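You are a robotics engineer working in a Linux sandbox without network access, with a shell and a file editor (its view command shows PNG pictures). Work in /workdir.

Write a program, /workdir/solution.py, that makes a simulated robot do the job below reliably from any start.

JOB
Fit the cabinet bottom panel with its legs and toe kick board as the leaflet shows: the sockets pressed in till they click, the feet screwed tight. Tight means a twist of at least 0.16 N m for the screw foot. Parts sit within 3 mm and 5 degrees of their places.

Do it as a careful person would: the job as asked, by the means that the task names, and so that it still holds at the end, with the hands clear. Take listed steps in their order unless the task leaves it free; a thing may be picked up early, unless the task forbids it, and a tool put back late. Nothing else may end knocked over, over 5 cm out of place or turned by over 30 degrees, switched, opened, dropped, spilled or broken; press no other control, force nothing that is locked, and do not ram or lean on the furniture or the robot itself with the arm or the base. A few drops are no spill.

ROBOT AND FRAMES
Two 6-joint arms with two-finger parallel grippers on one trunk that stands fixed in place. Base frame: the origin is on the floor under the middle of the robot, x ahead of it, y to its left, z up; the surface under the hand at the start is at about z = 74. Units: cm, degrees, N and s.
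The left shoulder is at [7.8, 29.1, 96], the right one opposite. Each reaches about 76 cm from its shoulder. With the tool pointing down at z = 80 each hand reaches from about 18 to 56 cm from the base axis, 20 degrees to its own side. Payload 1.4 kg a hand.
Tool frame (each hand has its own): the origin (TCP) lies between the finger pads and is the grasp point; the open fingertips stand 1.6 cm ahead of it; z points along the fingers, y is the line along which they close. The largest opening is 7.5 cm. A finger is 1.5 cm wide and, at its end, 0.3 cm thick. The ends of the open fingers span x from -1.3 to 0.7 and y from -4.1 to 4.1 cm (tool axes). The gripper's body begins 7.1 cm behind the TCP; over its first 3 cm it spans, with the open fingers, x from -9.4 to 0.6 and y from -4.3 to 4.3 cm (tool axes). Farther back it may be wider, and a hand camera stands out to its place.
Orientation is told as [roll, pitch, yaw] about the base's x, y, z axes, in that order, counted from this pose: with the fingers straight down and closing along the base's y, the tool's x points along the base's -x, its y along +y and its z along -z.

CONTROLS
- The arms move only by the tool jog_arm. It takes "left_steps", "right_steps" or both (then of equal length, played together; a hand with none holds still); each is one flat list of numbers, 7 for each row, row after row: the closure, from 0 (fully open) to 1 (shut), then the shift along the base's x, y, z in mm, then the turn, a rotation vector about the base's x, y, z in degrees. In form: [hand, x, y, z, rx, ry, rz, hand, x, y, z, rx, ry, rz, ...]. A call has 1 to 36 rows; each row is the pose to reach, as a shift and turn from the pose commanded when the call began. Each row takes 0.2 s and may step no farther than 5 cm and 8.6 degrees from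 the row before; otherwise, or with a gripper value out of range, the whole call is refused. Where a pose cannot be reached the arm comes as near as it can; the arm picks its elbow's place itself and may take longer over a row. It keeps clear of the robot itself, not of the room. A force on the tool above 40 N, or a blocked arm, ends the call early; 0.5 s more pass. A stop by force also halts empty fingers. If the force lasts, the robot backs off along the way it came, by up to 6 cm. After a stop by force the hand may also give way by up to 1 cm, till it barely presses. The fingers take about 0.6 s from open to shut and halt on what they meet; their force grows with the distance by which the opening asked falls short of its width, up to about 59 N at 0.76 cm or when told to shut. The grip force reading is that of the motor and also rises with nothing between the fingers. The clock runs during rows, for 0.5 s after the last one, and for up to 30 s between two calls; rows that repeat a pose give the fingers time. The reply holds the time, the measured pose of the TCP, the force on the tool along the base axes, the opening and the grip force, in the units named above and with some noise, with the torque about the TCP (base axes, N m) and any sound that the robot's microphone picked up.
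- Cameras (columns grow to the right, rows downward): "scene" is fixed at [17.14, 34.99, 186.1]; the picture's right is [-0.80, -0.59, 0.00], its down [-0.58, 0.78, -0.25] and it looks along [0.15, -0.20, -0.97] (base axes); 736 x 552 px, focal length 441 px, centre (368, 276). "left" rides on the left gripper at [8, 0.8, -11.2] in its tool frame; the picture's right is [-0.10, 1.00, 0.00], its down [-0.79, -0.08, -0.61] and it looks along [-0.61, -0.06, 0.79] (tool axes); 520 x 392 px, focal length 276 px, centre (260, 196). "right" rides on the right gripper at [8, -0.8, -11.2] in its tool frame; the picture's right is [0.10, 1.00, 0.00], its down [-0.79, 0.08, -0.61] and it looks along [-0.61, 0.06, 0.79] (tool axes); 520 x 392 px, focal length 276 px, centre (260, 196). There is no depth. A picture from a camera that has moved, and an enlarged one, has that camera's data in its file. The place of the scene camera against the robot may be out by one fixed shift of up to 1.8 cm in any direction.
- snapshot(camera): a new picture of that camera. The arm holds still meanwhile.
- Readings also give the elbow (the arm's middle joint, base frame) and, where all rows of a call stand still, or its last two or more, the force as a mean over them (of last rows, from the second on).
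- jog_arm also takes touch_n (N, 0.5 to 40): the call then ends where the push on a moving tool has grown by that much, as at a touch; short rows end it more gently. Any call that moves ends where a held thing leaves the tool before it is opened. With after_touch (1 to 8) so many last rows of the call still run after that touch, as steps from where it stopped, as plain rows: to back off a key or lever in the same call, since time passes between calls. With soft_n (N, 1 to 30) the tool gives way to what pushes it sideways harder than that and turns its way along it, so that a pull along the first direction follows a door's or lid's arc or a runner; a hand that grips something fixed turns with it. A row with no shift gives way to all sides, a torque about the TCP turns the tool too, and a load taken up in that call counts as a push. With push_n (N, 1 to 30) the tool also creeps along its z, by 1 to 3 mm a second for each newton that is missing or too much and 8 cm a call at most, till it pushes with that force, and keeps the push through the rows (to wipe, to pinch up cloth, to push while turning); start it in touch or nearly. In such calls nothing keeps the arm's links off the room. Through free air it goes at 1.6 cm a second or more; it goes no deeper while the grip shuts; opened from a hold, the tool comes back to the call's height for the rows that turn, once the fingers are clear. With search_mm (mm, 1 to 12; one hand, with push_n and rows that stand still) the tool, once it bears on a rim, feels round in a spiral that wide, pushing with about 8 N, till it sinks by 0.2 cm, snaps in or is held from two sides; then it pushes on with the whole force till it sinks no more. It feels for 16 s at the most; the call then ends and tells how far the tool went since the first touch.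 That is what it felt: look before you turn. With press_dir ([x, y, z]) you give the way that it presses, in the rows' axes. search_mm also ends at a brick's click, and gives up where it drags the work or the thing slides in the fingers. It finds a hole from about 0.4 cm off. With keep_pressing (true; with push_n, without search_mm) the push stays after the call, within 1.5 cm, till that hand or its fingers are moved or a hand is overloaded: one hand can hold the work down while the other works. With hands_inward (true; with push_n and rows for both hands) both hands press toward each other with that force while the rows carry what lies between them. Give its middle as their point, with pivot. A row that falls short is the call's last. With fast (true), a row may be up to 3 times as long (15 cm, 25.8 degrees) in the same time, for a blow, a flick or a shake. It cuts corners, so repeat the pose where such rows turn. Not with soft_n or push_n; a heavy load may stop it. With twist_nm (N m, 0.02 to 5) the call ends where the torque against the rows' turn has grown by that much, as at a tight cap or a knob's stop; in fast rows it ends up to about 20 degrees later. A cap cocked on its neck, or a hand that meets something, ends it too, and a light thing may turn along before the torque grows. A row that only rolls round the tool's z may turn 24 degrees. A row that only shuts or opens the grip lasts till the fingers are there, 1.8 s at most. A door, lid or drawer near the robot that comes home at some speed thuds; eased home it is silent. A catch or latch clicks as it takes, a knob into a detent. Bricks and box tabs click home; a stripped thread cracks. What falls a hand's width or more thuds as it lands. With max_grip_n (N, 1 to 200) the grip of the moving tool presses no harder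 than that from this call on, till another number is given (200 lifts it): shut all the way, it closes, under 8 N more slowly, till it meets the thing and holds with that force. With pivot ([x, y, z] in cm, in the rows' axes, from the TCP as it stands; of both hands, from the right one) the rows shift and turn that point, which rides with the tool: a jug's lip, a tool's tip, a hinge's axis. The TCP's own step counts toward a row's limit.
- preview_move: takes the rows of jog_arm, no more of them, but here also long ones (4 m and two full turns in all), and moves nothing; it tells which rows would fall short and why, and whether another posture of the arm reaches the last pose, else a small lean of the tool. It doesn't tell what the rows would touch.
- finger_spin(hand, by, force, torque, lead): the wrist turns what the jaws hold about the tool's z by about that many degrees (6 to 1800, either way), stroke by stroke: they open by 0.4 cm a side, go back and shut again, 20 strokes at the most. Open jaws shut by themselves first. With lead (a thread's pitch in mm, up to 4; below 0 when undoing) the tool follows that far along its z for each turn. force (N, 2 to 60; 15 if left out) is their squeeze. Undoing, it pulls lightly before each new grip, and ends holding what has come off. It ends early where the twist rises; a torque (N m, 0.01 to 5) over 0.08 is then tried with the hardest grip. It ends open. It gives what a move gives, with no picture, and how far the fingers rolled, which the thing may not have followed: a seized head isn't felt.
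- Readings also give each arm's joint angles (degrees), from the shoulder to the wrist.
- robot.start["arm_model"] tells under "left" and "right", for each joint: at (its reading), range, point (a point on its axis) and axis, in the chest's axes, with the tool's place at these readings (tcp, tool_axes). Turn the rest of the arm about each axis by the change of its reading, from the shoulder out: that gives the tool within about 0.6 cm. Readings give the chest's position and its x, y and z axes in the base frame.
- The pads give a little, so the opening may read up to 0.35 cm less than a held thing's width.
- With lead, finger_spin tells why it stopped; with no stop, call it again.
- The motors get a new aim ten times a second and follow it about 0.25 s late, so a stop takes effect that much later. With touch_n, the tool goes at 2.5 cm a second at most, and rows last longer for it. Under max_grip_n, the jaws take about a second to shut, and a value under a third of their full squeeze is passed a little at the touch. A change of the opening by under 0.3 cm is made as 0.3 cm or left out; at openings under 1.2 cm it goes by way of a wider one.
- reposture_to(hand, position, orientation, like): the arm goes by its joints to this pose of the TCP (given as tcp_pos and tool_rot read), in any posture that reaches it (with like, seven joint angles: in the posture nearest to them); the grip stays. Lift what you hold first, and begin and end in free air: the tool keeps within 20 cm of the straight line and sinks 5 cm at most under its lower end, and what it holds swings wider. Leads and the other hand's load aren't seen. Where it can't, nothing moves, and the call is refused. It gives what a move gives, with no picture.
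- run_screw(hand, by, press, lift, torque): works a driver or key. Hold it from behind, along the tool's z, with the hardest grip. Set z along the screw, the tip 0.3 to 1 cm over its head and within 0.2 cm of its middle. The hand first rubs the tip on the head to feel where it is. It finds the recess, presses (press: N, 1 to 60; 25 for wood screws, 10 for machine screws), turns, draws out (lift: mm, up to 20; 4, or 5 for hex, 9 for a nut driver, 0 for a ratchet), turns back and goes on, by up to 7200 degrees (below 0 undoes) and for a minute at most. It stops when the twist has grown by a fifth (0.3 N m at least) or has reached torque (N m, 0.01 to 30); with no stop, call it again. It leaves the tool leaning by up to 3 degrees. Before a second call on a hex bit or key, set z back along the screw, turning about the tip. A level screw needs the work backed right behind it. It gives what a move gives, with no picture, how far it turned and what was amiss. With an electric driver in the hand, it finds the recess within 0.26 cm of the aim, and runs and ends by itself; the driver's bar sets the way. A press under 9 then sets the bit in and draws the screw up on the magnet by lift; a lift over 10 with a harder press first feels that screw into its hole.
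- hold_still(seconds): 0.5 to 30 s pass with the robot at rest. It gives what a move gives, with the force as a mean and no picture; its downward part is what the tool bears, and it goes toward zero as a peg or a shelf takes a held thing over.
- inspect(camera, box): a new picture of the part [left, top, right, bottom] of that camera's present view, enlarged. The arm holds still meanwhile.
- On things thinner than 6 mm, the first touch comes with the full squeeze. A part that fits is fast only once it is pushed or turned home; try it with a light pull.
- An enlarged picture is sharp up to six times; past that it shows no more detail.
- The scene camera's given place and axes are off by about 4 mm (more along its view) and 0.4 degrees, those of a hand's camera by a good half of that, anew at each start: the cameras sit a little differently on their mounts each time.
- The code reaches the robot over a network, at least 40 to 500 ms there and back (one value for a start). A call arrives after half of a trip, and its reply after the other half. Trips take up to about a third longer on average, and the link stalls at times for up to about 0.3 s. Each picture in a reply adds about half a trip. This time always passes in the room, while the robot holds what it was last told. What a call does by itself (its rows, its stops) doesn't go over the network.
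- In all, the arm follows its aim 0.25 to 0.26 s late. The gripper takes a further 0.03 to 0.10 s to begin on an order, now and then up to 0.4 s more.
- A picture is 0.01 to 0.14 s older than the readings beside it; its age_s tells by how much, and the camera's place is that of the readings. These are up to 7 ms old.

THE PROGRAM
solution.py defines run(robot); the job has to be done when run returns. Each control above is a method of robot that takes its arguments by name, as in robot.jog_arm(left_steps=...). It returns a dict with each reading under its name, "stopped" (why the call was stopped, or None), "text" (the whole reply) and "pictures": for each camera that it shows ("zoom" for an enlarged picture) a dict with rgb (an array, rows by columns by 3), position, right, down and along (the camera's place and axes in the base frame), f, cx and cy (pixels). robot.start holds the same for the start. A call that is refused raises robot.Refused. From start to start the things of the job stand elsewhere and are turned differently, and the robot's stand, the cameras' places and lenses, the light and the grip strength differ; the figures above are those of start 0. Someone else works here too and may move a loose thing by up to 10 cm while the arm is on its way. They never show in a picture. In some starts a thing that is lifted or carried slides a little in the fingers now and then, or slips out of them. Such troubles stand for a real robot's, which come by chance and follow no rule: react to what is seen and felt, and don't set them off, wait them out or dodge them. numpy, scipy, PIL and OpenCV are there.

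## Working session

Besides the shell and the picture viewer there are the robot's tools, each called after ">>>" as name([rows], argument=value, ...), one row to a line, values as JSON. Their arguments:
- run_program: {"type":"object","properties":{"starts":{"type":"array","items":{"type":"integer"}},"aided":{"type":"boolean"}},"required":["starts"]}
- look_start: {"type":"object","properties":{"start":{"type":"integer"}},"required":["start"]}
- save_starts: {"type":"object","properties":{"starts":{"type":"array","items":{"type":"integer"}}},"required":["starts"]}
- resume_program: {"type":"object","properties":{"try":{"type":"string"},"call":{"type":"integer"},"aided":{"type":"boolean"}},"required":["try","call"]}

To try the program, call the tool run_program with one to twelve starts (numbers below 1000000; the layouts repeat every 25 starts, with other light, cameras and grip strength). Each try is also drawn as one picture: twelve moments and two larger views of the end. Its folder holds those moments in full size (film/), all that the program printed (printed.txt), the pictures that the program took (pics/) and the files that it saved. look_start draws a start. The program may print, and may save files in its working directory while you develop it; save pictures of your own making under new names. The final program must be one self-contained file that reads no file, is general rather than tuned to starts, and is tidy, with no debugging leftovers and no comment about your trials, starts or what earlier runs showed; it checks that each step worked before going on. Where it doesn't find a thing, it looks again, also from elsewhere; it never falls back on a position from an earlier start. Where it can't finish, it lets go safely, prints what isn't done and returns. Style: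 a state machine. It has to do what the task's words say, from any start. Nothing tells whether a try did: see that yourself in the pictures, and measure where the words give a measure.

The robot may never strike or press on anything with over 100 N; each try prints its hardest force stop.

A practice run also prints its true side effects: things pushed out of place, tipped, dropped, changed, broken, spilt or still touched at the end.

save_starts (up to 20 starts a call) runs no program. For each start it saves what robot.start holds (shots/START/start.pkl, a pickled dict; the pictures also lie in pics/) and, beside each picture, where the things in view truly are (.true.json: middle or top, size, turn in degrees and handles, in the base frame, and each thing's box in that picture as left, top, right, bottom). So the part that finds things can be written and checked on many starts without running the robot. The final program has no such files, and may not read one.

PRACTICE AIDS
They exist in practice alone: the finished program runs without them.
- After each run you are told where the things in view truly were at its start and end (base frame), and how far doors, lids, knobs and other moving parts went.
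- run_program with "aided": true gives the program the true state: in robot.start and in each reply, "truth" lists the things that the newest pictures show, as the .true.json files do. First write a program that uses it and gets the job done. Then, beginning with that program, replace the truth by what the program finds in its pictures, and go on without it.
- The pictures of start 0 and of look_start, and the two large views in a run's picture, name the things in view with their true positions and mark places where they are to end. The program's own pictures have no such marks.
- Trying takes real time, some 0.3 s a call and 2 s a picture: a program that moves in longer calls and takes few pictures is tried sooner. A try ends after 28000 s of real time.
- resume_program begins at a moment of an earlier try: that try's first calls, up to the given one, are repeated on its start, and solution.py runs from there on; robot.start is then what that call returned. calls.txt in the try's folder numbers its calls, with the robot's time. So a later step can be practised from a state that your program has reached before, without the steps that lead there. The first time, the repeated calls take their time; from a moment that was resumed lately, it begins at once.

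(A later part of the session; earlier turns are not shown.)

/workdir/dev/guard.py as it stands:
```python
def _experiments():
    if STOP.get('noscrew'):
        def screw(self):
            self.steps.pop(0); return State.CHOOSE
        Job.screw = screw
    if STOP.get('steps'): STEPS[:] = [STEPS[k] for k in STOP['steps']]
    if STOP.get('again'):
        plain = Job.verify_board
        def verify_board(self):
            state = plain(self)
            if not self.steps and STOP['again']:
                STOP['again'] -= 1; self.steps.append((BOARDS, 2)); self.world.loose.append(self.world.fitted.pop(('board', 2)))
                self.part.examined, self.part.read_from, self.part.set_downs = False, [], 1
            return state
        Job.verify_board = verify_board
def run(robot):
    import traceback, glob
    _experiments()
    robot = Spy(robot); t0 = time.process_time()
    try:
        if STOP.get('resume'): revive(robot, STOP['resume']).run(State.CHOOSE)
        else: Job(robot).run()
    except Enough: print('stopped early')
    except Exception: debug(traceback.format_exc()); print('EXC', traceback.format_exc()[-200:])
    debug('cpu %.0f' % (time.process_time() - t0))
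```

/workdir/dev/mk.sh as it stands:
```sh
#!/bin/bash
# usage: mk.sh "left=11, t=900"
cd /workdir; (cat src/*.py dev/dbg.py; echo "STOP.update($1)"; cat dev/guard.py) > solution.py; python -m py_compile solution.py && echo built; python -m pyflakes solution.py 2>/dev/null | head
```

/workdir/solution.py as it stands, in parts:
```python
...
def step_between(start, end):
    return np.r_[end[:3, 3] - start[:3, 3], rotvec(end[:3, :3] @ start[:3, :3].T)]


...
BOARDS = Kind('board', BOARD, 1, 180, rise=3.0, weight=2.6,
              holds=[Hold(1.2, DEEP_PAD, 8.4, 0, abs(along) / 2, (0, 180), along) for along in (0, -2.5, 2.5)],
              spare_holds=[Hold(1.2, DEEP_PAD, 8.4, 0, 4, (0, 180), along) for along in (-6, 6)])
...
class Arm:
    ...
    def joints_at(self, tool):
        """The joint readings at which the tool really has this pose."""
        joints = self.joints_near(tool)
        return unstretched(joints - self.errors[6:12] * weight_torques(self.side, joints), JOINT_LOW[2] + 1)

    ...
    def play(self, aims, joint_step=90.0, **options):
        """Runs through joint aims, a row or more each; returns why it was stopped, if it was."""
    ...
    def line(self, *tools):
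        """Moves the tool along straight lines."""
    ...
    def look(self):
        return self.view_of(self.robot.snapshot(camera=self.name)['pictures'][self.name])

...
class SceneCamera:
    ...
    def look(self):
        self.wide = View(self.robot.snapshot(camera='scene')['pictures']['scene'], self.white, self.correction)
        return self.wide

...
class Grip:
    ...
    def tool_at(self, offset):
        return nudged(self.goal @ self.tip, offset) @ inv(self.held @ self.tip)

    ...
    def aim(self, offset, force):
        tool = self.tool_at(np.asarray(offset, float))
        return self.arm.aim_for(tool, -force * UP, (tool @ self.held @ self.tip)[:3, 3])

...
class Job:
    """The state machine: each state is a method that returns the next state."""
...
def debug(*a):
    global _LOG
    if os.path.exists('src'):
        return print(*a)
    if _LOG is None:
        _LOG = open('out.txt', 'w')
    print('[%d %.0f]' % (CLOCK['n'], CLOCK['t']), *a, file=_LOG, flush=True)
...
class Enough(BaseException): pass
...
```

View /workdir/tmp/a.jpg

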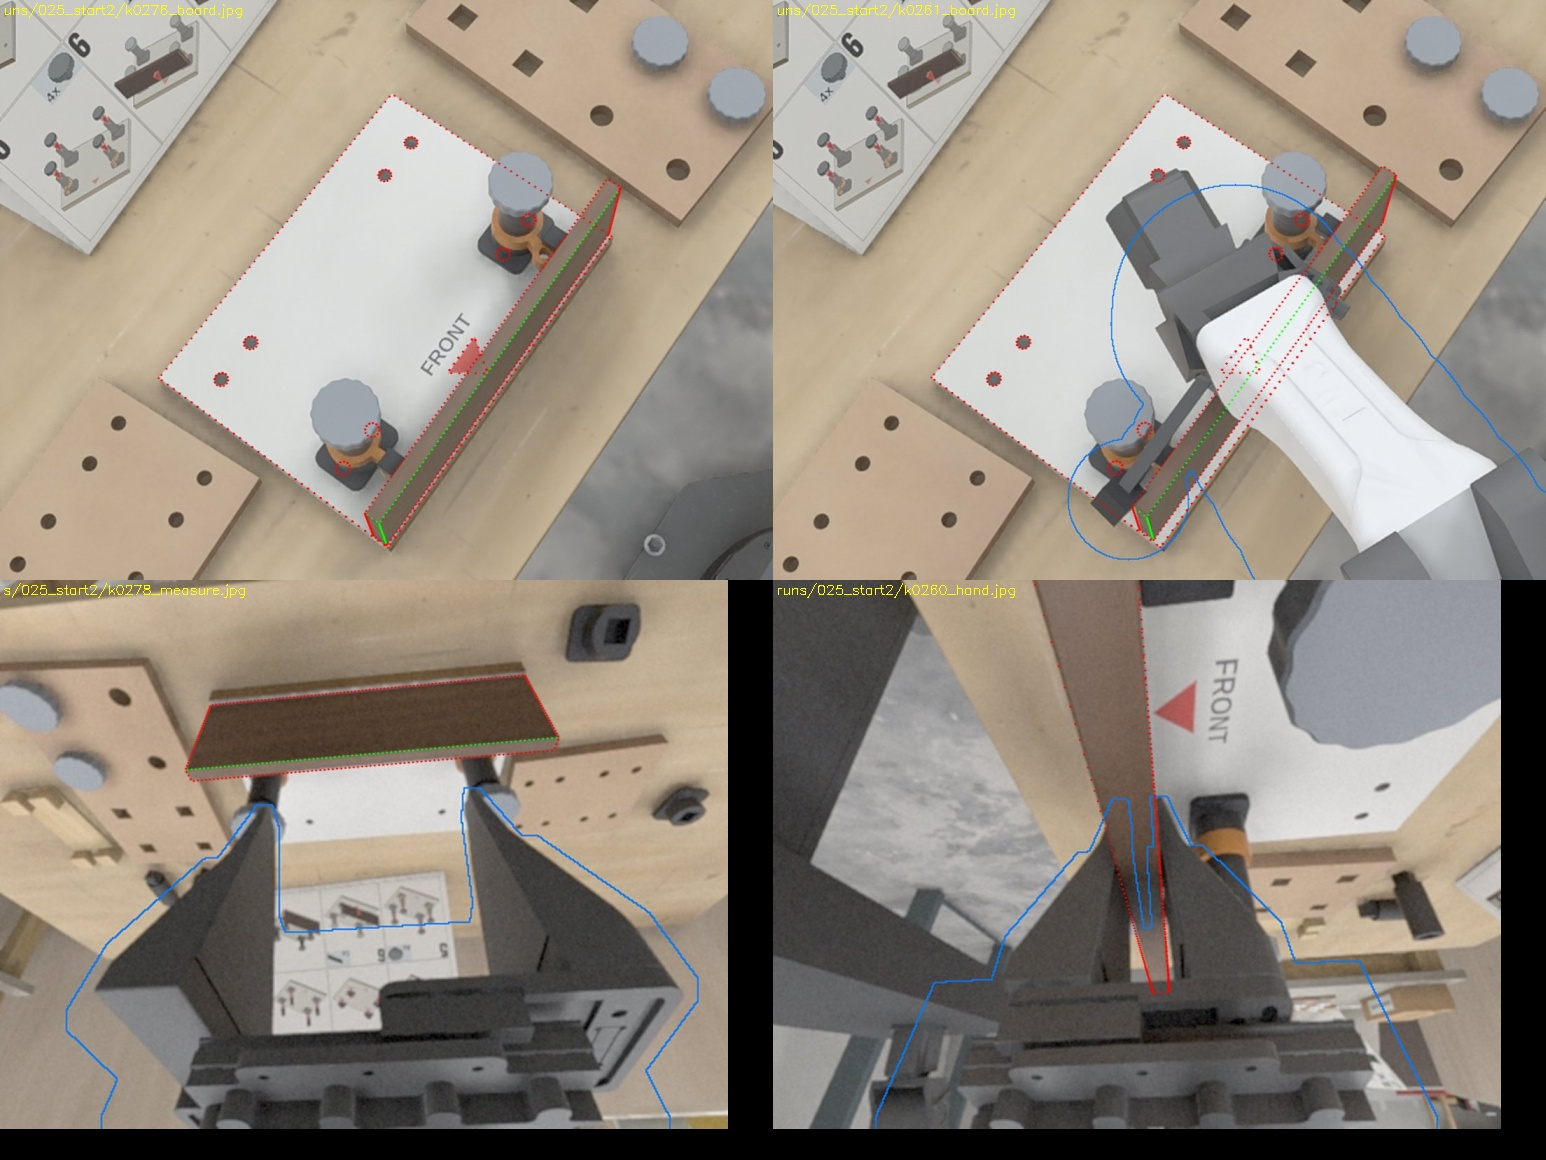

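```bash
cd /workdir && sed -n 175,240p src/50_plan.py; sed -n 1,100p src/65_world.py; cat dev/mock.py | head -70
```

```text
        if all(checked[rows[row], ends].all() for row, *ends in carries):
            row, _, place = carries[0]
            owner, grip = divmod(rows[row], len(grips))
            return Move(arms[owner], holds[grip], grips[grip], places[place], place <= len(seats), total)
        for _, *ends in carries:
            rows = np.argsort(np.where(checked[:, ends].all(1), np.inf, costs[:, ends].sum(1)))[:24 + 6 * attempt]
            for place, (owner, arm) in itertools.product(ends, enumerate(arms)):
                mine = rows[~checked[rows, place] & (rows // len(grips) == owner)]
                grip = mine % len(grips)
                costs[mine, place] += crowding_costs(arm, places[place] @ grips[grip], [holds[k] for k in grip], rises[place], obstacles)
                checked[mine, place] = True
                rows = rows[np.isfinite(costs[rows, place])]
    return None


def choose_stroke(arms, seat, obstacles):
    """The arm, and the tool poses round a foot (clockwise, 7.5 degrees apart) that turn it farthest in one stroke."""
    headings, best = np.arange(360, -360, -7.5), (-np.inf, None, None)
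    for arm, tilt in itertools.product(arms, (0, 8, 16, 24, 32, 45)):
        grips = grip_at(FEET.holds[0], headings, np.full(len(headings), tilt))
        costs = posture_costs(arm, seat @ grips, 1.5)
        able = np.flatnonzero(costs < 3.2)
        costs[able] += crowding_costs(arm, seat @ grips[able], FEET.holds[:1] * len(able), 1.5, obstacles) / 3
        for run in np.split(np.arange(len(costs)), np.flatnonzero(~(costs < 4))):
            merit = len(run) * (1 - abs(tilt - 16) / 100)
            if len(run) > 5 and merit > best[0]:
                best = merit, arm, grips[run[1:]]
    return best[1:]


def route(arm, tool, obstacles, load=None):
    """Joint readings that take the tool to a pose over whatever is in the way; load: points that ride with it."""
    start, end = arm.joints, arm.joints_at(tool)
    share = np.linspace(0, 1, 31)[:, None]
    bump = np.sin(np.pi / 2 * ramp(np.minimum(share, 1 - share), 0, 0.3))
    width, best = max(arm.width, FULL_OPENING * (1 - arm.closure)), None
    for ahead, rise in itertools.product((0, 4, 8, -4), (0, 3, 6, 10, 14, 19)):
        wait = 0.25 * ramp(rise + abs(ahead), 0, 9)
        plain = np.array([linkage(arm.side, joints)[0] for joints in start + ramp(share, wait, 1 - wait) * (end - start)])
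        heights = plain[:, 2, 3:]
        detour = bump * (ahead * np.eye(3)[0] + np.maximum(heights[[0, -1]].max() + rise - 3 - heights, rise / 3) * UP * (rise > 0))
        path = unstretched(joints_for(arm.side, shifted(plain, detour)), JOINT_LOW[2] + 13 * bump)
        path = np.clip(path, JOINT_LOW + 3 * bump - 2, JOINT_HIGH - 3 * bump + 2)
        tools = np.array([true_tool(arm.side, joints, arm.errors) for joints in path])
        points, radii = robot_points(arm.side, tools, width)
        if load is not None:
            points, radii = np.concatenate([points, apply(tools, load)], 1), np.r_[radii, np.zeros(len(load))]
        gaps = clearance(points, radii, obstacles.supports + obstacles.others, table=True)
        wanted = np.min([gaps[k] - 0.1 + 0.25 * norm(points - points[k]).max(1) for k in (0, -1)] + [np.full(len(path), 2.5)], 0)
        short = np.maximum(wanted - gaps, 0).max() + (abs(np.diff(path, axis=0)).max() > 40)
        if best is None or short < best[0] - 0.1:
            best = short, path
        if short < 0.2:
            break
    if best[0] > 0.3: debug('   route short %.1f' % best[0], arm.name, start, end, load is not None, why_short(arm, best[1], width, load, obstacles))
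    return list(best[1][1:-1]) + [end]


def travel(arm, tool, obstacles, load=None):
    """Takes the tool to a pose in free air: briskly when empty, gently with a load."""
    arm.follow(route(arm, tool, obstacles, load), *((7.0, 14.0) if load is None else (4.0, 7.5)))
    if arm.lagging or not arm.aim_known:
        debug('resync', arm.name, arm.aim_known, arm.aim - arm.joints)
        arm.reposture(arm.aim)
        if arm.lagging:
            raise Setback(f'the {arm.name} arm is held back')


# ---------------------------------------------------------------- what lies on the table

CELL = 0.4


class Part:
    """A thing that has been found."""

    def __init__(self, kind, frame, sunk=False):
        self.kind, self.frame, self.sunk = kind, frame, sunk
        self.examined, self.read_from, self.handy, self.seated, self.confirmed = False, [], False, False, False
        self.set_downs, self.failures, self.shunned = 0, 0, []

    @property
    def shape(self):
        return self.kind.sunk if self.sunk else self.kind.shape

    @property
    def middle(self):
        return apply(self.frame, self.kind.shape.middle)

    @property
    def must_stand(self):
        """A leg's tenon can only be read while it stands."""
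        return self.kind is LEGS and lean_of(self.frame) > 20

    @property
    def things(self):
        return [(shape, self.frame) for shape in ([BOARD, BRACKETS, PINS] if self.kind is BOARDS else [self.shape])]


def seen_share(view, shape, frame, hidden):
    points = apply(frame, shape.points[::3])
    points = points[view.shows(points, 1) & ((points - view.eye) @ view.frame[:3, 2] > 5)]
    return (sample(hidden, view.project(points)) == 0).sum() / len(shape.points[::3])


def shows_there(found, kind):
    """Whether a fit has found the thing; the board's colour differs little from that of a holder in shade."""
    return found.support > 0.35 and found.score > (0.15 if kind is BOARDS and found.support > 0.55 else 0.4)


class World:
    """The panel, the loose parts round it and those fitted to it."""

    def __init__(self, panel):
        self.panel, self.loose, self.fitted, self.missed, self.lumps = panel, [], {}, [], []
        self.fixtures = [(STAND, np.eye(4)), (UNSEEN, panel)]
        self.grid = np.stack(np.meshgrid(np.arange(-32, 48, CELL), np.arange(-76, 76, CELL), [-1.8], indexing='ij'), -1)[:, :, 0]
        self.grid = self.grid + panel[:3, 3]
        self.table = np.ones(self.grid.shape[:2], np.uint8)

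    def place_panel(self, frame):
        """The fitted parts go where the panel goes."""
        frame = upright(frame, PANEL_Z)
        for part in self.fitted.values():
            part.frame = frame @ inv(self.panel) @ part.frame
        self.panel = frame

    def parts(self, kind):
        return [part for part in self.loose if part.kind is kind]

    def missing(self, kind):
        return kind.count - sum(part.kind is kind for part in [*self.loose, *self.fitted.values()])

    def supports(self):
        return [(SLAB, self.panel)] + [thing for kind in HOLDERS for part in self.parts(kind) for thing in part.things]

    def things(self, but=None):
        return [thing for part in [*self.loose, *self.fitted.values()] if part is not but and part.kind.holds
                for thing in part.things]

    def obstacles(self, but=None):
        return Obstacles(self.supports(), self.fixtures + self.things(but))

    def hiding(self, view, shape, frame, but=None, more=()):
        """The pixels in which other things hide this one or can be taken for it."""
        points = apply(frame, shape.points[::7])
        reach = norm(points - view.eye) - 0.6
        leaflet = [thing for thing in self.fixtures if thing[0] is LEAFLET]
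        things = [(other, at) for other, at in self.things(but) + self.supports() if other is not shape or but is None]
        hidden = view.mask([(other, at) for other, at in [*things, *leaflet, *more]
                            if (other.colour == shape.colour and other is not SLAB)
                            or other.blocks(apply(inv(at), view.eye), apply(inv(at), points), reach).any()])
        if shape.colour in ('black', 'grey'):
            margin = np.ones((2 * int(0.6 * view.pixels_per_cm(frame[:3, 3])) + 1,) * 2, np.uint8)
            hidden |= view.mask(leaflet) > cv2.dilate(view.paint(np.zeros_like(hidden), shape, frame), margin)
        return hidden

    def evidence(self, views, shape, frame, but=None, more=()):
        """How well the views show the shape at this pose, and how much of it they could show."""
        scores, weights = [0], [1e-3]
        for view in views:
            if seen_share(view, shape, frame, view.hidden) > 0.25:
                hidden = self.hiding(view, shape, frame, but, more)
                scores.append(match(view, shape, frame, 0.7, hidden)[0])
                weights.append(ramp(seen_share(view, shape, frame, hidden), 0.25, 0.9) * ramp(view.pixels_per_cm(frame[:3, 3]), 0, 7))
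        return np.average(scores, weights=weights), sum(weights)
# kinematic mock: mock.py STASH SEED FAILRATE
exec(open('dev/lib.py').read())
rng=np.random.default_rng(int(sys.argv[2])); RATE=float(sys.argv[3]); LOG=[]
def bad(k=1): return rng.random()<RATE*k
def debug(*a): LOG.append(' '.join(map(str,a)))
class Mock:
    class Refused(Exception): pass
    def __init__(s):
        s.T={n:linkage(sd,joints_for(sd,pose([8,55*sd,100],tool_axes(85*sd))))[0] for n,sd in(('left',1),('right',-1))}; s.w={'left':7.5,'right':7.5}; s.start=s.reply(); s.snap=False; s.tw=0.1
    def reply(s,**k):
        d=dict(stopped=None,**k)
        for n,T in s.T.items():
            d[n+'_tcp_pos']=T[:3,3]; d[n+'_tool_rot']=Rotation.from_matrix(T[:3,:3]@FINGERS_DOWN).as_euler('xyz',degrees=True); d[n+'_grip_width']=s.w[n]; d[n+'_wrist_torque']=[0,0,getattr(s,'tw',0)]
        return d
    def jog_arm(s,**k):
        n='left' if 'left_steps' in k else 'right'; R=np.array(k[n+'_steps']).reshape(-1,7); assert len(R)<=36
        lim=3 if k.get('fast') else 1; prev=np.zeros(7)
        for r in R:
            assert norm(r[1:4]-prev[1:4])<=50*lim and norm(rotvec(rot(r[4:])@rot(prev[4:]).T))<=8.6*lim,(r,prev); prev=r
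        s.T[n]=nudged(s.T[n],np.r_[R[-1,1:4]/10,R[-1,4:]]); w=7.5*(1-R[-1,0])
        if R[-1,0]==1: w=(0 if bad(.1) else s.w[n] if s.w[n]<.1 else (FEET.holds[0] if J.part in J.world.fitted.values() else J.move.hold).width-.1)
        s.w[n]=w; d=s.reply(heard='snap' if s.snap else None); s.snap=False
        if bad(.05): d['stopped']='mock stop'
        if k.get('twist_nm') and rng.random()<.3: d['stopped']='twist'; s.tw=.5
        elif R[-1,0]<1: s.tw=.1
        return d
    def reposture_to(s,hand,position,orientation,like):
        s.T[hand]=pose(position,Rotation.from_euler('xyz',orientation,degrees=True).as_matrix()@FINGERS_DOWN); return s.reply()
    def pic(s,camera):
        C=pose([17,35,186],np.array([[-.8,-.59,0],[-.58,.78,-.25],[.15,-.2,-.97]]).T) if camera=='scene' else s.T[camera]@camera_in_tool(1 if camera=='left' else -1)
        h,w,f=(552,736,441) if camera=='scene' else (392,520,276)
        return dict(rgb=np.full((h,w,3),128,'uint8'),position=C[:3,3],right=C[:3,0],down=C[:3,1],along=C[:3,2],f=f,cx=w/2,cy=h/2)
    def snapshot(s,camera): return s.reply(pictures={camera:s.pic(camera)})
    def inspect(s,camera,box): return s.reply(pictures={'zoom':s.pic(camera)})
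M=Mock()
def fit(view,shape,frame,spread,hidden=None,reach=.5,axes=None,expected=None):
    if bad(.5): return Fit(frame,np.eye(6),.1,1,.1)
    return Fit(nudged(frame,rng.normal(size=6)*np.minimum(spread,1)*(.03+bad()*.5)),100*np.eye(6),.9,1,.9)
def match(view,shape,frame,reach,hidden): return (.1 if bad(.5) else .9),np.zeros(2)
def best_match(view,shape,frames,reach,hidden): return frames[0 if len(frames)>30 else len(frames)//2],(.1 if bad(.5) else .9)
_aim=Arm.aim_for
def aim_for(self,tool,force,point):
    if force[2]<-20 and not bad(2): M.snap=True
    return _aim(self,shifted(tool,UP*.6*(force[2]<-1.9 and bad())),force*0,point)
_press=Grip.press
def press(self,height,force,rows=4,place=None):
    if force>=3 and force==self.entry.force and not bad(3): height=min(height,self.entry.inside-.15)
    return _press(self,height,force,rows,place)
Grip.press=press
_facing=World.facing
World.facing=lambda s,v,b:(b.frame,0 if bad(3) else 1)
Arm.aim_for=aim_for; Arm.order_for=lambda s,a:a
LOST=[]; _lose=Job.lose
def lose(self,part,view=None):
    if part in self.world.loose: LOST.append(part)
    return _lose(self,part,view)
Job.lose=lose
def update(self,views):
    while LOST and not bad():
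        p=LOST.pop(); self.loose.append(Part(p.kind,HOME[p.kind.name].pop(0) if p.frame[2,3]>77 and HOME[p.kind.name] else p.frame))
World.update=update
J=revive(M,sys.argv[1]); J.scene.look()
HOME={k.name:[p.frame for p in J.world.parts(k)] for k in ALL_KINDS.values()}
for a in J.arms: M.T[a.name]=linkage(a.side,a.aim)[0]; a.take(M.reply())
import traceback,collections
try: J.run(State.CHOOSE)
except Exception: print('\n'.join(LOG[-8:])); traceback.print_exc()
print(dict(collections.Counter(l.split()[1] for l in LOG if l.startswith('=='))),J.setbacks)
open('tmp/mock%s.log'%sys.argv[2],'w').write('\n'.join(LOG))
```

```bash
cd /workdir && cat > dev/exp_land.py <<'EOF'

def _land_test(self):
    grip, arm = self.grip, self.arm
    def by(p): return grip.tool_at(np.r_[grip.goal[:3, :3] @ p, 0, 0, 0])
    def show(tag, tool): debug('  L', tag, 'err', step_between(tool, arm.tool), 'miss', arm.joints_at(tool) - arm.joints, 'lag', arm.aim - arm.joints)
    debug('  L joints', arm.name, arm.joints)
    base = arm.aim.copy()
    for k in (1.0, 0, -1.0, 0, 0.2, 0.4, 0.6, 0.8):
        arm.play([base + k] * 2); debug('  L step %.1f' % k, 'lag', arm.aim - arm.joints)
    arm.robot.hold_still(seconds=3); arm.play([arm.aim]); debug('  L wait', 'lag', arm.aim - arm.joints)
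    for start in ([2, 0, 4.5], [-2, 0, 4.5]):
        for amp, period in ((0.6, 2), (0.6, 1), (0.45, 2)):
            arm.line(by(start)); T = by([0, 0, 3.5]); arm.line(T); show('line', T)
            bias = np.zeros(6)
            for h in (3.5, 3.2, 2.9):
                T = by([0, 0, h]); q = arm.joints_at(T) + bias
                n = 10
                arm.play([q + a * (-1) ** (k // period) for k, a in enumerate(np.linspace(amp, 0.2, n))] + [q])
                show('dith %.2f %d' % (amp, period), T); bias = arm.aim - arm.joints
    raise Enough()
Job.enter = lambda self, plain=Job.enter: _land_test(self) if self.part.kind is BOARDS else plain(self)
EOF
ls runs/025_start2/s02*_J.pkl; sh dev/mk.sh "t=900, noscrew=1, resume='/workdir/runs/025_start2/s0248_J.pkl'"; cat dev/exp_land.py >> solution.py
```

```text
runs/025_start2/s0213_J.pkl
runs/025_start2/s0231_J.pkl
runs/025_start2/s0234_J.pkl
runs/025_start2/s0248_J.pkl
runs/025_start2/s0276_J.pkl
runs/025_start2/s0278_J.pkl
runs/025_start2/s0280_J.pkl
runs/025_start2/s0282_J.pkl
built
```

>>> resume_program(try="025_start2", call=248, aided=true)

```text
start 2: the program ran to its end; ended at 451 s after 9 calls; force stops 0; side effects: lg kick is still touched; picture: runs/026_start2/film.png
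truly, at the start (base frame, cm): plinth leg middle [66.1, 8.5, 77.8], turned -127.0 degrees; plinth leg middle [67.1, -2.1, 77.8], turned -43.0 degrees; plinth leg middle [68.2, -18.0, 77.8], turned 53.0 degrees; plinth leg middle [70.0, -25.9, 75.5], turned -95.0 degrees; kick clip middle [40.4, 53.8, 74.8], turned -107.0 degrees; kick clip middle [38.0, 40.4, 74.8], turned 179.0 degrees; toe kick board middle [55.5, -30.6, 79.4], turned 2.0 degrees; leg socket middle [52.3, 39.3, 76.6], turned -86.0 degrees; screw foot middle [33.1, -4.7, 75.6], turned -110.0 degrees; leg socket middle [52.8, 30.7, 76.6], turned -86.0 degrees; screw foot middle [37.0, -21.0, 75.8], turned -94.0 degrees; leg socket middle [36.7, 31.2, 75.8], turned 84.0 degrees; screw foot middle [33.4, -13.3, 75.7], turned -114.0 degrees; leg socket middle [59.3, 50.1, 75.8], turned -12.0 degrees; screw foot middle [44.8, -21.5, 75.8], turned -94.0 degrees; leg holder middle [48.9, -17.7, 74.9], turned -94.0 degrees
truly, at the end (base frame, cm): plinth leg middle [44.9, -0.5, 80.6], turned -90.0 degrees; plinth leg middle [44.9, 20.5, 80.6], turned -90.0 degrees; plinth leg middle [68.2, -18.0, 77.8], turned 53.0 degrees; plinth leg middle [70.0, -25.9, 75.5], turned -95.0 degrees; kick clip middle [43.7, -0.4, 79.2], turned -91.0 degrees; kick clip middle [43.7, 20.5, 79.2], turned -90.0 degrees; toe kick board middle [40.4, 10.1, 85.8], turned -90.0 degrees; leg socket middle [45.0, -0.4, 76.6], turned -90.0 degrees; screw foot middle [44.9, 20.5, 85.7], turned -108.0 degrees; leg socket middle [45.0, 20.5, 76.6], turned -90.0 degrees; screw foot middle [37.0, -21.0, 75.8], turned -94.0 degrees; leg socket middle [36.0, 30.9, 75.7], turned 86.0 degrees; screw foot middle [44.9, -0.5, 85.7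], turned -143.0 degrees; leg socket middle [59.3, 50.1, 75.8], turned -12.0 degrees; screw foot middle [44.8, -21.5, 75.8], turned -94.0 degrees; cabinet bottom panel middle [49.7, 10.0, 74.9], turned -90.0 degrees
EXC iew
    view = self.scene.zoom(point, 44)
  File "solution.py", line 993, in zoom
    box = self.wide.box(point, span)
          ^^^^^^^^^^^^^
AttributeError: 'NoneType' object has no attribute 'box'
```

```bash
cd /workdir && sed -i 's/revive(robot, STOP\[.resume.\]).run(State.CHOOSE)/job = revive(robot, STOP["resume"]); job.scene.look(); job.run(State.CHOOSE)/' dev/dbg.py && sh dev/mk.sh "t=900, noscrew=1, resume='/workdir/runs/025_start2/s0248_J.pkl'"; cat dev/exp_land.py >> solution.py
```

```text
built
```

>>> resume_program(try="025_start2", call=248, aided=true)

```text
start 2: the program ran to its end; ended at 451 s after 9 calls; force stops 0; side effects: lg kick is still touched; picture: runs/027_start2/film.png
truly, at the start (base frame, cm): plinth leg middle [66.1, 8.5, 77.8], turned -127.0 degrees; plinth leg middle [67.1, -2.1, 77.8], turned -43.0 degrees; plinth leg middle [68.2, -18.0, 77.8], turned 53.0 degrees; plinth leg middle [70.0, -25.9, 75.5], turned -95.0 degrees; kick clip middle [40.4, 53.8, 74.8], turned -107.0 degrees; kick clip middle [38.0, 40.4, 74.8], turned 179.0 degrees; toe kick board middle [55.5, -30.6, 79.4], turned 2.0 degrees; leg socket middle [52.3, 39.3, 76.6], turned -86.0 degrees; screw foot middle [33.1, -4.7, 75.6], turned -110.0 degrees; leg socket middle [52.8, 30.7, 76.6], turned -86.0 degrees; screw foot middle [37.0, -21.0, 75.8], turned -94.0 degrees; leg socket middle [36.7, 31.2, 75.8], turned 84.0 degrees; screw foot middle [33.4, -13.3, 75.7], turned -114.0 degrees; leg socket middle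 [59.3, 50.1, 75.8], turned -12.0 degrees; screw foot middle [44.8, -21.5, 75.8], turned -94.0 degrees; leg holder middle [48.9, -17.7, 74.9], turned -94.0 degrees
truly, at the end (base frame, cm): plinth leg middle [44.9, -0.5, 80.6], turned -90.0 degrees; plinth leg middle [44.9, 20.5, 80.6], turned -90.0 degrees; plinth leg middle [68.2, -18.0, 77.8], turned 53.0 degrees; plinth leg middle [70.0, -25.9, 75.5], turned -95.0 degrees; kick clip middle [43.7, -0.4, 79.2], turned -91.0 degrees; kick clip middle [43.7, 20.5, 79.2], turned -90.0 degrees; toe kick board middle [40.3, 10.2, 85.6], turned -90.0 degrees; leg socket middle [45.0, -0.4, 76.6], turned -90.0 degrees; screw foot middle [44.9, 20.5, 85.7], turned -108.0 degrees; leg socket middle [45.0, 20.5, 76.6], turned -90.0 degrees; screw foot middle [37.0, -21.0, 75.8], turned -94.0 degrees; leg socket middle [36.0, 30.9, 75.7], turned 86.0 degrees; screw foot middle [44.9, -0.5, 85.7], turned -143.0 degrees; leg socket middle [59.3, 50.1, 75.8], turned -12.0 degrees; screw foot middle [44.8, -21.5, 75.8], turned -94.0 degrees; cabinet bottom panel middle [49.7, 10.0, 74.9], turned -90.0 degrees
EXC iew
    view = self.scene.zoom(point, 44)
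  File "solution.py", line 993, in zoom
    box = self.wide.box(point, span)
          ^^^^^^^^^^^^^
AttributeError: 'NoneType' object has no attribute 'box'
```

```bash
cd /workdir; grep '  L ' runs/027_start2/out.txt | cut -c1-200
```

```text
(no output)
```

```bash
cd /workdir && sed -n 1,60p src/60_survey.py; grep -n "resume" dev/dbg.py
```

```text
# ---------------------------------------------------------------- finding things

ON_TABLE, LYING = [1, 1, 0.15, 0.5, 0.5, 8], [1, 1, 0.2, 4, 4, 8]


def upright(frame, height):
    return pose([*frame[:2, 3], height], rot_about('z', yaw_of(frame)))


def best_match(view, shape, frames, reach, hidden):
    """The best fitting of several poses, slid to where it fits, and its score."""
    matches = [match(view, shape, frame, reach, hidden) for frame in frames]
    best = int(np.argmax([score for score, _ in matches]))
    return slid(view, shape, frames[best], matches[best][1]), matches[best][0]


def turned(shape, frame, angles):
    """The pose turned about the upright through the shape's middle."""
    middle = pose(apply(frame, shape.middle))
    return [middle @ turn('z', angle) @ inv(middle) @ frame for angle in angles]


def white_in(view, panel):
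    """The colour of the panel's face."""
    points = np.array(list(itertools.product(np.arange(-7, 7), np.arange(-10, 10), [0])))
    points = apply(panel, points)
    pixels = view.project(points[view.shows(points, 2)])
    pixels = pixels[sample(view.hidden, pixels) == 0]
    return np.array([np.percentile(sample(view.rgb[..., c], pixels), 60) for c in range(3)])


class SceneCamera:
    """The fixed camera; the panel tells its height and what is white."""

    def __init__(self, robot):
        self.robot, self.correction, self.white, self.wide = robot, np.eye(4), None, None

    def look(self):
        self.wide = View(self.robot.snapshot(camera='scene')['pictures']['scene'], self.white, self.correction)
        return self.wide

    def zoom(self, point, span):
        """An enlarged picture about span (cm) high round a point."""
        box = self.wide.box(point, span)
        return View(self.robot.inspect(camera='scene', box=box)['pictures']['zoom'], self.white, self.correction)

    def find_panel(self):
        """The panel's pose, or None."""
        view = self.look()
        grid = np.stack(np.meshgrid(np.arange(10, 85, 0.5), np.arange(-60, 60, 0.5), [PANEL_Z], indexing='ij'), -1)[:, :, 0]
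        blue = sample(view.rgb[..., 2], view.project(grid))
        contrast = cv2.blur(blue, (60, 44)) - cv2.blur(blue, (72, 56))
        panel = pose(grid[np.unravel_index(contrast.argmax(), contrast.shape)])
        self.white = white_in(view, panel)
        view = self.zoom(panel[:3, 3], 48)
        panel, _ = best_match(view, PANEL, turned(PANEL, panel, range(-20, 21, 4)), 3, view.hidden)
        found = max((fit(view, PANEL, frame, [2, 2, 1.5, 0.4, 0.4, 5], reach=1.0) for frame in turned(PANEL, panel, (0, 180))),
                    key=lambda result: result.support)
```

```bash
cd /workdir && tail -12 dev/dbg.py; cat dev/guard.py
```

```text
        stash('J', dict(arms=[{k: v for k, v in vars(a).items() if k != 'robot'} for a in job.arms], scene=(job.scene.correction, job.scene.white),
                        panel=w.panel, grid=w.grid, table=w.table, leaflet=w.fixtures[1][1], loose=[_part(p) for p in w.loose],
                        fitted={k: _part(p) for k, p in w.fitted.items()}, left=len(job.steps), lumps=[T for _, T in w.lumps], steps=[(k.name, s) for k, s in job.steps], arm=job.arms.index(job.arm), clock=dict(CLOCK)))
        if len(job.steps) <= STOP.get('left', -1): raise Enough()
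    if CLOCK['t'] > STOP.get('t', 1e9) or job.setbacks > STOP.get('setbacks', 99): raise Enough()
def revive(robot, f):
    D = pickle.load(open(f, 'rb')); job = Job(robot)
    for a, d in zip(job.arms, D['arms']): vars(a).update(d); a.ordered = d.get('ordered', a.aim)
    job.scene.correction, job.scene.white = D['scene']; w = job.world = World(D['panel']); w.grid, w.table = D['grid'], D['table']
    w.fixtures[1] = (LEAFLET, D['leaflet']); w.loose = [_unpart(p) for p in D['loose']]; w.fitted = {k: _unpart(p) for k, p in D['fitted'].items()}
    w.lumps = [(LUMP, T) for T in D.get('lumps', [])]; job.steps = [(ALL_KINDS[k], s) for k, s in D['steps']] if 'steps' in D else job.steps[len(job.steps) - D['left']:]; job.arm = job.arms[D['arm']]; job.calibrated = list(job.arms); CLOCK.update(D['clock'])
    return job
def _experiments():
    if STOP.get('noscrew'):
        def screw(self):
            self.steps.pop(0); return State.CHOOSE
        Job.screw = screw
    if STOP.get('steps'): STEPS[:] = [STEPS[k] for k in STOP['steps']]
    if STOP.get('again'):
        plain = Job.verify_board
        def verify_board(self):
            state = plain(self)
            if not self.steps and STOP['again']:
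                STOP['again'] -= 1; self.steps.append((BOARDS, 2)); self.world.loose.append(self.world.fitted.pop(('board', 2)))
                self.part.examined, self.part.read_from, self.part.set_downs = False, [], 1
            return state
        Job.verify_board = verify_board
def run(robot):
    import traceback, glob
    _experiments()
    robot = Spy(robot); t0 = time.process_time()
    try:
        if STOP.get('resume'): revive(robot, STOP['resume']).run(State.CHOOSE)
        else: Job(robot).run()
    except Enough: print('stopped early')
    except Exception: debug(traceback.format_exc()); print('EXC', traceback.format_exc()[-200:])
    debug('cpu %.0f' % (time.process_time() - t0))
```

```bash
cd /workdir && sed -i 's/revive(robot, STOP\[.resume.\]).run(State.CHOOSE)/job = revive(robot, STOP["resume"]); job.scene.look(); job.run(State.CHOOSE)/' dev/guard.py && sh dev/mk.sh "t=900, noscrew=1, resume='/workdir/runs/025_start2/s0248_J.pkl'"; cat dev/exp_land.py >> solution.py; grep -c "job.scene.look()" solution.py
```

```text
built
1
```

>>> resume_program(try="025_start2", call=248, aided=true)

```text
start 2: the program ran to its end; ended at 534 s after 54 calls; force stops 0; side effects: lg kick is still touched; picture: runs/028_start2/film.png
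truly, at the start (base frame, cm): plinth leg middle [66.1, 8.5, 77.8], turned -127.0 degrees; plinth leg middle [67.1, -2.1, 77.8], turned -43.0 degrees; plinth leg middle [68.2, -18.0, 77.8], turned 53.0 degrees; plinth leg middle [70.0, -25.9, 75.5], turned -95.0 degrees; kick clip middle [40.4, 53.8, 74.8], turned -107.0 degrees; kick clip middle [38.0, 40.4, 74.8], turned 179.0 degrees; toe kick board middle [55.5, -30.6, 79.4], turned 2.0 degrees; leg socket middle [52.3, 39.3, 76.6], turned -86.0 degrees; screw foot middle [33.1, -4.7, 75.6], turned -110.0 degrees; leg socket middle [52.8, 30.7, 76.6], turned -86.0 degrees; screw foot middle [37.0, -21.0, 75.8], turned -94.0 degrees; leg socket middle [36.7, 31.2, 75.8], turned 84.0 degrees; screw foot middle [33.4, -13.3, 75.7], turned -114.0 degrees; leg socket middle [59.3, 50.1, 75.8], turned -12.0 degrees; screw foot middle [44.8, -21.5, 75.8], turned -94.0 degrees; leg holder middle [48.9, -17.7, 74.9], turned -94.0 degrees
truly, at the end (base frame, cm): plinth leg middle [44.9, -0.5, 80.6], turned -90.0 degrees; plinth leg middle [45.0, 20.5, 80.6], turned -90.0 degrees; plinth leg middle [68.2, -18.0, 77.8], turned 53.0 degrees; plinth leg middle [70.0, -25.9, 75.5], turned -95.0 degrees; kick clip middle [43.8, -0.5, 79.2], turned -89.0 degrees; kick clip middle [43.9, 20.5, 79.2], turned -90.0 degrees; toe kick board middle [40.6, 10.0, 83.5], turned -90.0 degrees; leg socket middle [44.9, -0.4, 76.6], turned -90.0 degrees; screw foot middle [45.0, 20.5, 85.7], turned -108.0 degrees; leg socket middle [45.0, 20.5, 76.6], turned -90.0 degrees; screw foot middle [37.0, -21.0, 75.8], turned -94.0 degrees; leg socket middle [36.0, 30.9, 75.7], turned 86.0 degrees; screw foot middle [44.9, -0.5, 85.7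], turned -143.0 degrees; leg socket middle [59.3, 50.1, 75.8], turned -12.0 degrees; screw foot middle [44.8, -21.5, 75.8], turned -94.0 degrees; cabinet bottom panel middle [49.7, 10.0, 74.9], turned -90.0 degrees
stopped early
```

```bash
cd /workdir; grep '  L ' runs/028_start2/out.txt | cut -c1-200
```

```text
[262 454]   L joints left [ 25.08  20.93 107.49  38.22  70.79 -65.2 ]
[263 456]   L step 1.0 lag [ 0.2   0.25  0.7  -0.15  0.05  0.28]
[264 457]   L step 0.0 lag [-0.13 -0.14  0.04  0.05 -0.39 -0.03]
[265 458]   L step -1.0 lag [-0.24 -0.32 -0.27 -1.17 -0.07 -0.32]
[266 459]   L step 0.0 lag [ 0.21  0.55  0.08 -0.03 -0.08  0.12]
[267 460]   L step 0.2 lag [ 0.16  0.42  0.05  0.17 -0.12  0.03]
[268 462]   L step 0.4 lag [ 0.11  0.37  0.16  0.05 -0.22  0.06]
[269 462]   L step 0.6 lag [-0.03  0.46  0.15  0.2  -0.32 -0.09]
[270 464]   L step 0.8 lag [-0.03  0.47 -0.05  0.38 -0.19  0.04]
[272 468]   L wait lag [-0.04  0.44 -0.01  0.37 -0.19  0.03]
[274 471]   L line err [ 0.13  0.05  0.01  0.45 -0.3  -0.09] miss [-0.09 -0.11  0.22 -0.06 -0.52  0.1 ] lag [-0.26 -0.28  0.39 -0.23 -0.69 -0.07]
[275 474]   L dith 0.60 2 err [ 0.11  0.09  0.11  0.35 -0.1  -0.06] miss [ 0.03 -0.1   0.44 -0.44 -0.34  0.16] lag [ 0.03 -0.1   0.44 -0.44 -0.34  0.16]
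[276 476]   L dith 0.60 2 err [-0.12 -0.08 -0.05 -0.05 -0.26 -0.17] miss [-0.22  0.31 -0.57  0.54 -0.07 -0.05] lag [-0.19  0.21 -0.13  0.09 -0.41  0.12]
[277 479]   L dith 0.60 2 err [ 0.08  0.12  0.   -0.02  0.01  0.42] miss [ 0.23 -0.    0.    0.08 -0.   -0.2 ] lag [ 0.04  0.21 -0.12  0.17 -0.41 -0.09]
[279 482]   L line err [ 0.17  0.08 -0.03  0.47 -0.1   0.03] miss [ 0.   -0.32  0.44 -0.22 -0.46  0.05] lag [-0.17 -0.49  0.6  -0.39 -0.63 -0.12]
[280 484]   L dith 0.60 1 err [ 0.05  0.09  0.11  0.25 -0.28  0.02] miss [ 0.    0.19  0.01 -0.07 -0.34  0.04] lag [ 0.    0.19  0.01 -0.07 -0.34  0.04]
[281 487]   L dith 0.60 1 err [ 0.13 -0.06 -0.07 -0.05 -0.36  0.07] miss [-0.05 -0.05 -0.12  0.56 -0.12 -0.11] lag [-0.05  0.14 -0.11  0.5  -0.46 -0.07]
[282 490]   L dith 0.60 1 err [-0.09  0.02 -0.03 -0.02  0.38  0.07] miss [ 0.06 -0.12  0.12 -0.31  0.17 -0.05] lag [ 0.    0.02  0.01  0.18 -0.29 -0.11]
[284 492]   L line err [ 0.13  0.18  0.09  0.35 -0.28  0.11] miss [ 0.13  0.08  0.13 -0.13 -0.42  0.1 ] lag [-0.03 -0.08  0.3  -0.3  -0.59 -0.07]
[285 495]   L dith 0.45 2 err [-0.03  0.04 -0.01  0.47 -0.29  0.  ] miss [-0.23  0.15 -0.2   0.18 -0.57 -0.15] lag [-0.23  0.15 -0.2   0.18 -0.57 -0.15]
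[286 498]   L dith 0.45 2 err [ 0.05  0.07  0.05 -0.15  0.12 -0.01] miss [ 0.22 -0.05  0.17 -0.24  0.22  0.21] lag [-0.01  0.1  -0.02 -0.06 -0.35  0.07]
[287 501]   L dith 0.45 2 err [ 0.08  0.    0.   -0.14  0.02  0.13] miss [ 0.12 -0.11  0.14  0.02  0.13 -0.03] lag [ 0.11 -0.01  0.12 -0.03 -0.23  0.03]
[289 503]   L line err [ 0.18 -0.04  0.41 -0.1  -0.92 -0.01] miss [-0.08  0.66 -0.02  0.23 -0.31 -0.02] lag [ 0.09  0.83 -0.13  0.06 -0.24  0.15]
[290 506]   L dith 0.60 2 err [ 0.23 -0.26  0.34 -0.47 -0.78 -0.02] miss [-0.17  0.39  0.19  0.41  0.07 -0.17] lag [-0.17  0.39  0.19  0.41  0.07 -0.17]
[291 509]   L dith 0.60 2 err [ 0.2  -0.26  0.47 -0.92 -0.5  -0.41] miss [ 0.07  0.37  0.45 -0.14  0.69  0.39] lag [-0.1   0.76  0.64  0.26  0.76  0.21]
[292 512]   L dith 0.60 2 err [-0.41  0.6  -0.63  1.63  1.12  0.37] miss [ 0.1  -0.64 -0.44 -0.59 -1.04 -0.11] lag [ 0.01  0.12  0.2  -0.32 -0.27  0.1 ]
[294 514]   L line err [ 0.02 -0.02  0.15  0.25 -0.28 -0.08] miss [-0.17  0.19  0.12 -0.14 -0.36 -0.03] lag [-0.    0.36  0.06 -0.31 -0.4   0.14]
[295 517]   L dith 0.60 1 err [ 0.08  0.    0.04  0.23 -0.37 -0.25] miss [-0.11  0.05  0.04  0.09 -0.34  0.21] lag [-0.11  0.05  0.04  0.09 -0.34  0.21]
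[296 520]   L dith 0.60 1 err [ 0.05  0.04  0.11 -0.13 -0.16  0.3 ] miss [ 0.11  0.24 -0.1   0.15  0.02 -0.21] lag [ 0.    0.29 -0.07  0.24 -0.32  0.  ]
[297 523]   L dith 0.60 1 err [-0.07  0.02 -0.11  0.18  0.37 -0.04] miss [-0.03 -0.28  0.17 -0.3  -0.01  0.01] lag [-0.03  0.01  0.11 -0.06 -0.32  0.01]
[299 525]   L line err [ 0.01 -0.08  0.13  0.38 -0.29  0.01] miss [-0.33  0.13  0.16 -0.08 -0.5  -0.27] lag [-0.16  0.3  -0.01 -0.25 -0.53 -0.1 ]
[300 528]   L dith 0.45 2 err [ 0.03  0.03  0.05  0.35 -0.38 -0.15] miss [-0.15  0.16 -0.08  0.1  -0.46  0.09] lag [-0.15  0.16 -0.08  0.1  -0.46  0.09]
[301 531]   L dith 0.45 2 err [ 0.12  0.09 -0.04  0.06 -0.08  0.15] miss [ 0.17 -0.12  0.07  0.09 -0.08  0.03] lag [ 0.02  0.04 -0.01  0.19 -0.54  0.12]
[302 534]   L dith 0.45 2 err [-0.1  -0.11 -0.02 -0.11  0.01  0.12] miss [-0.18  0.14 -0.26  0.29  0.06 -0.34] lag [-0.16  0.18 -0.27  0.48 -0.48 -0.22]
```

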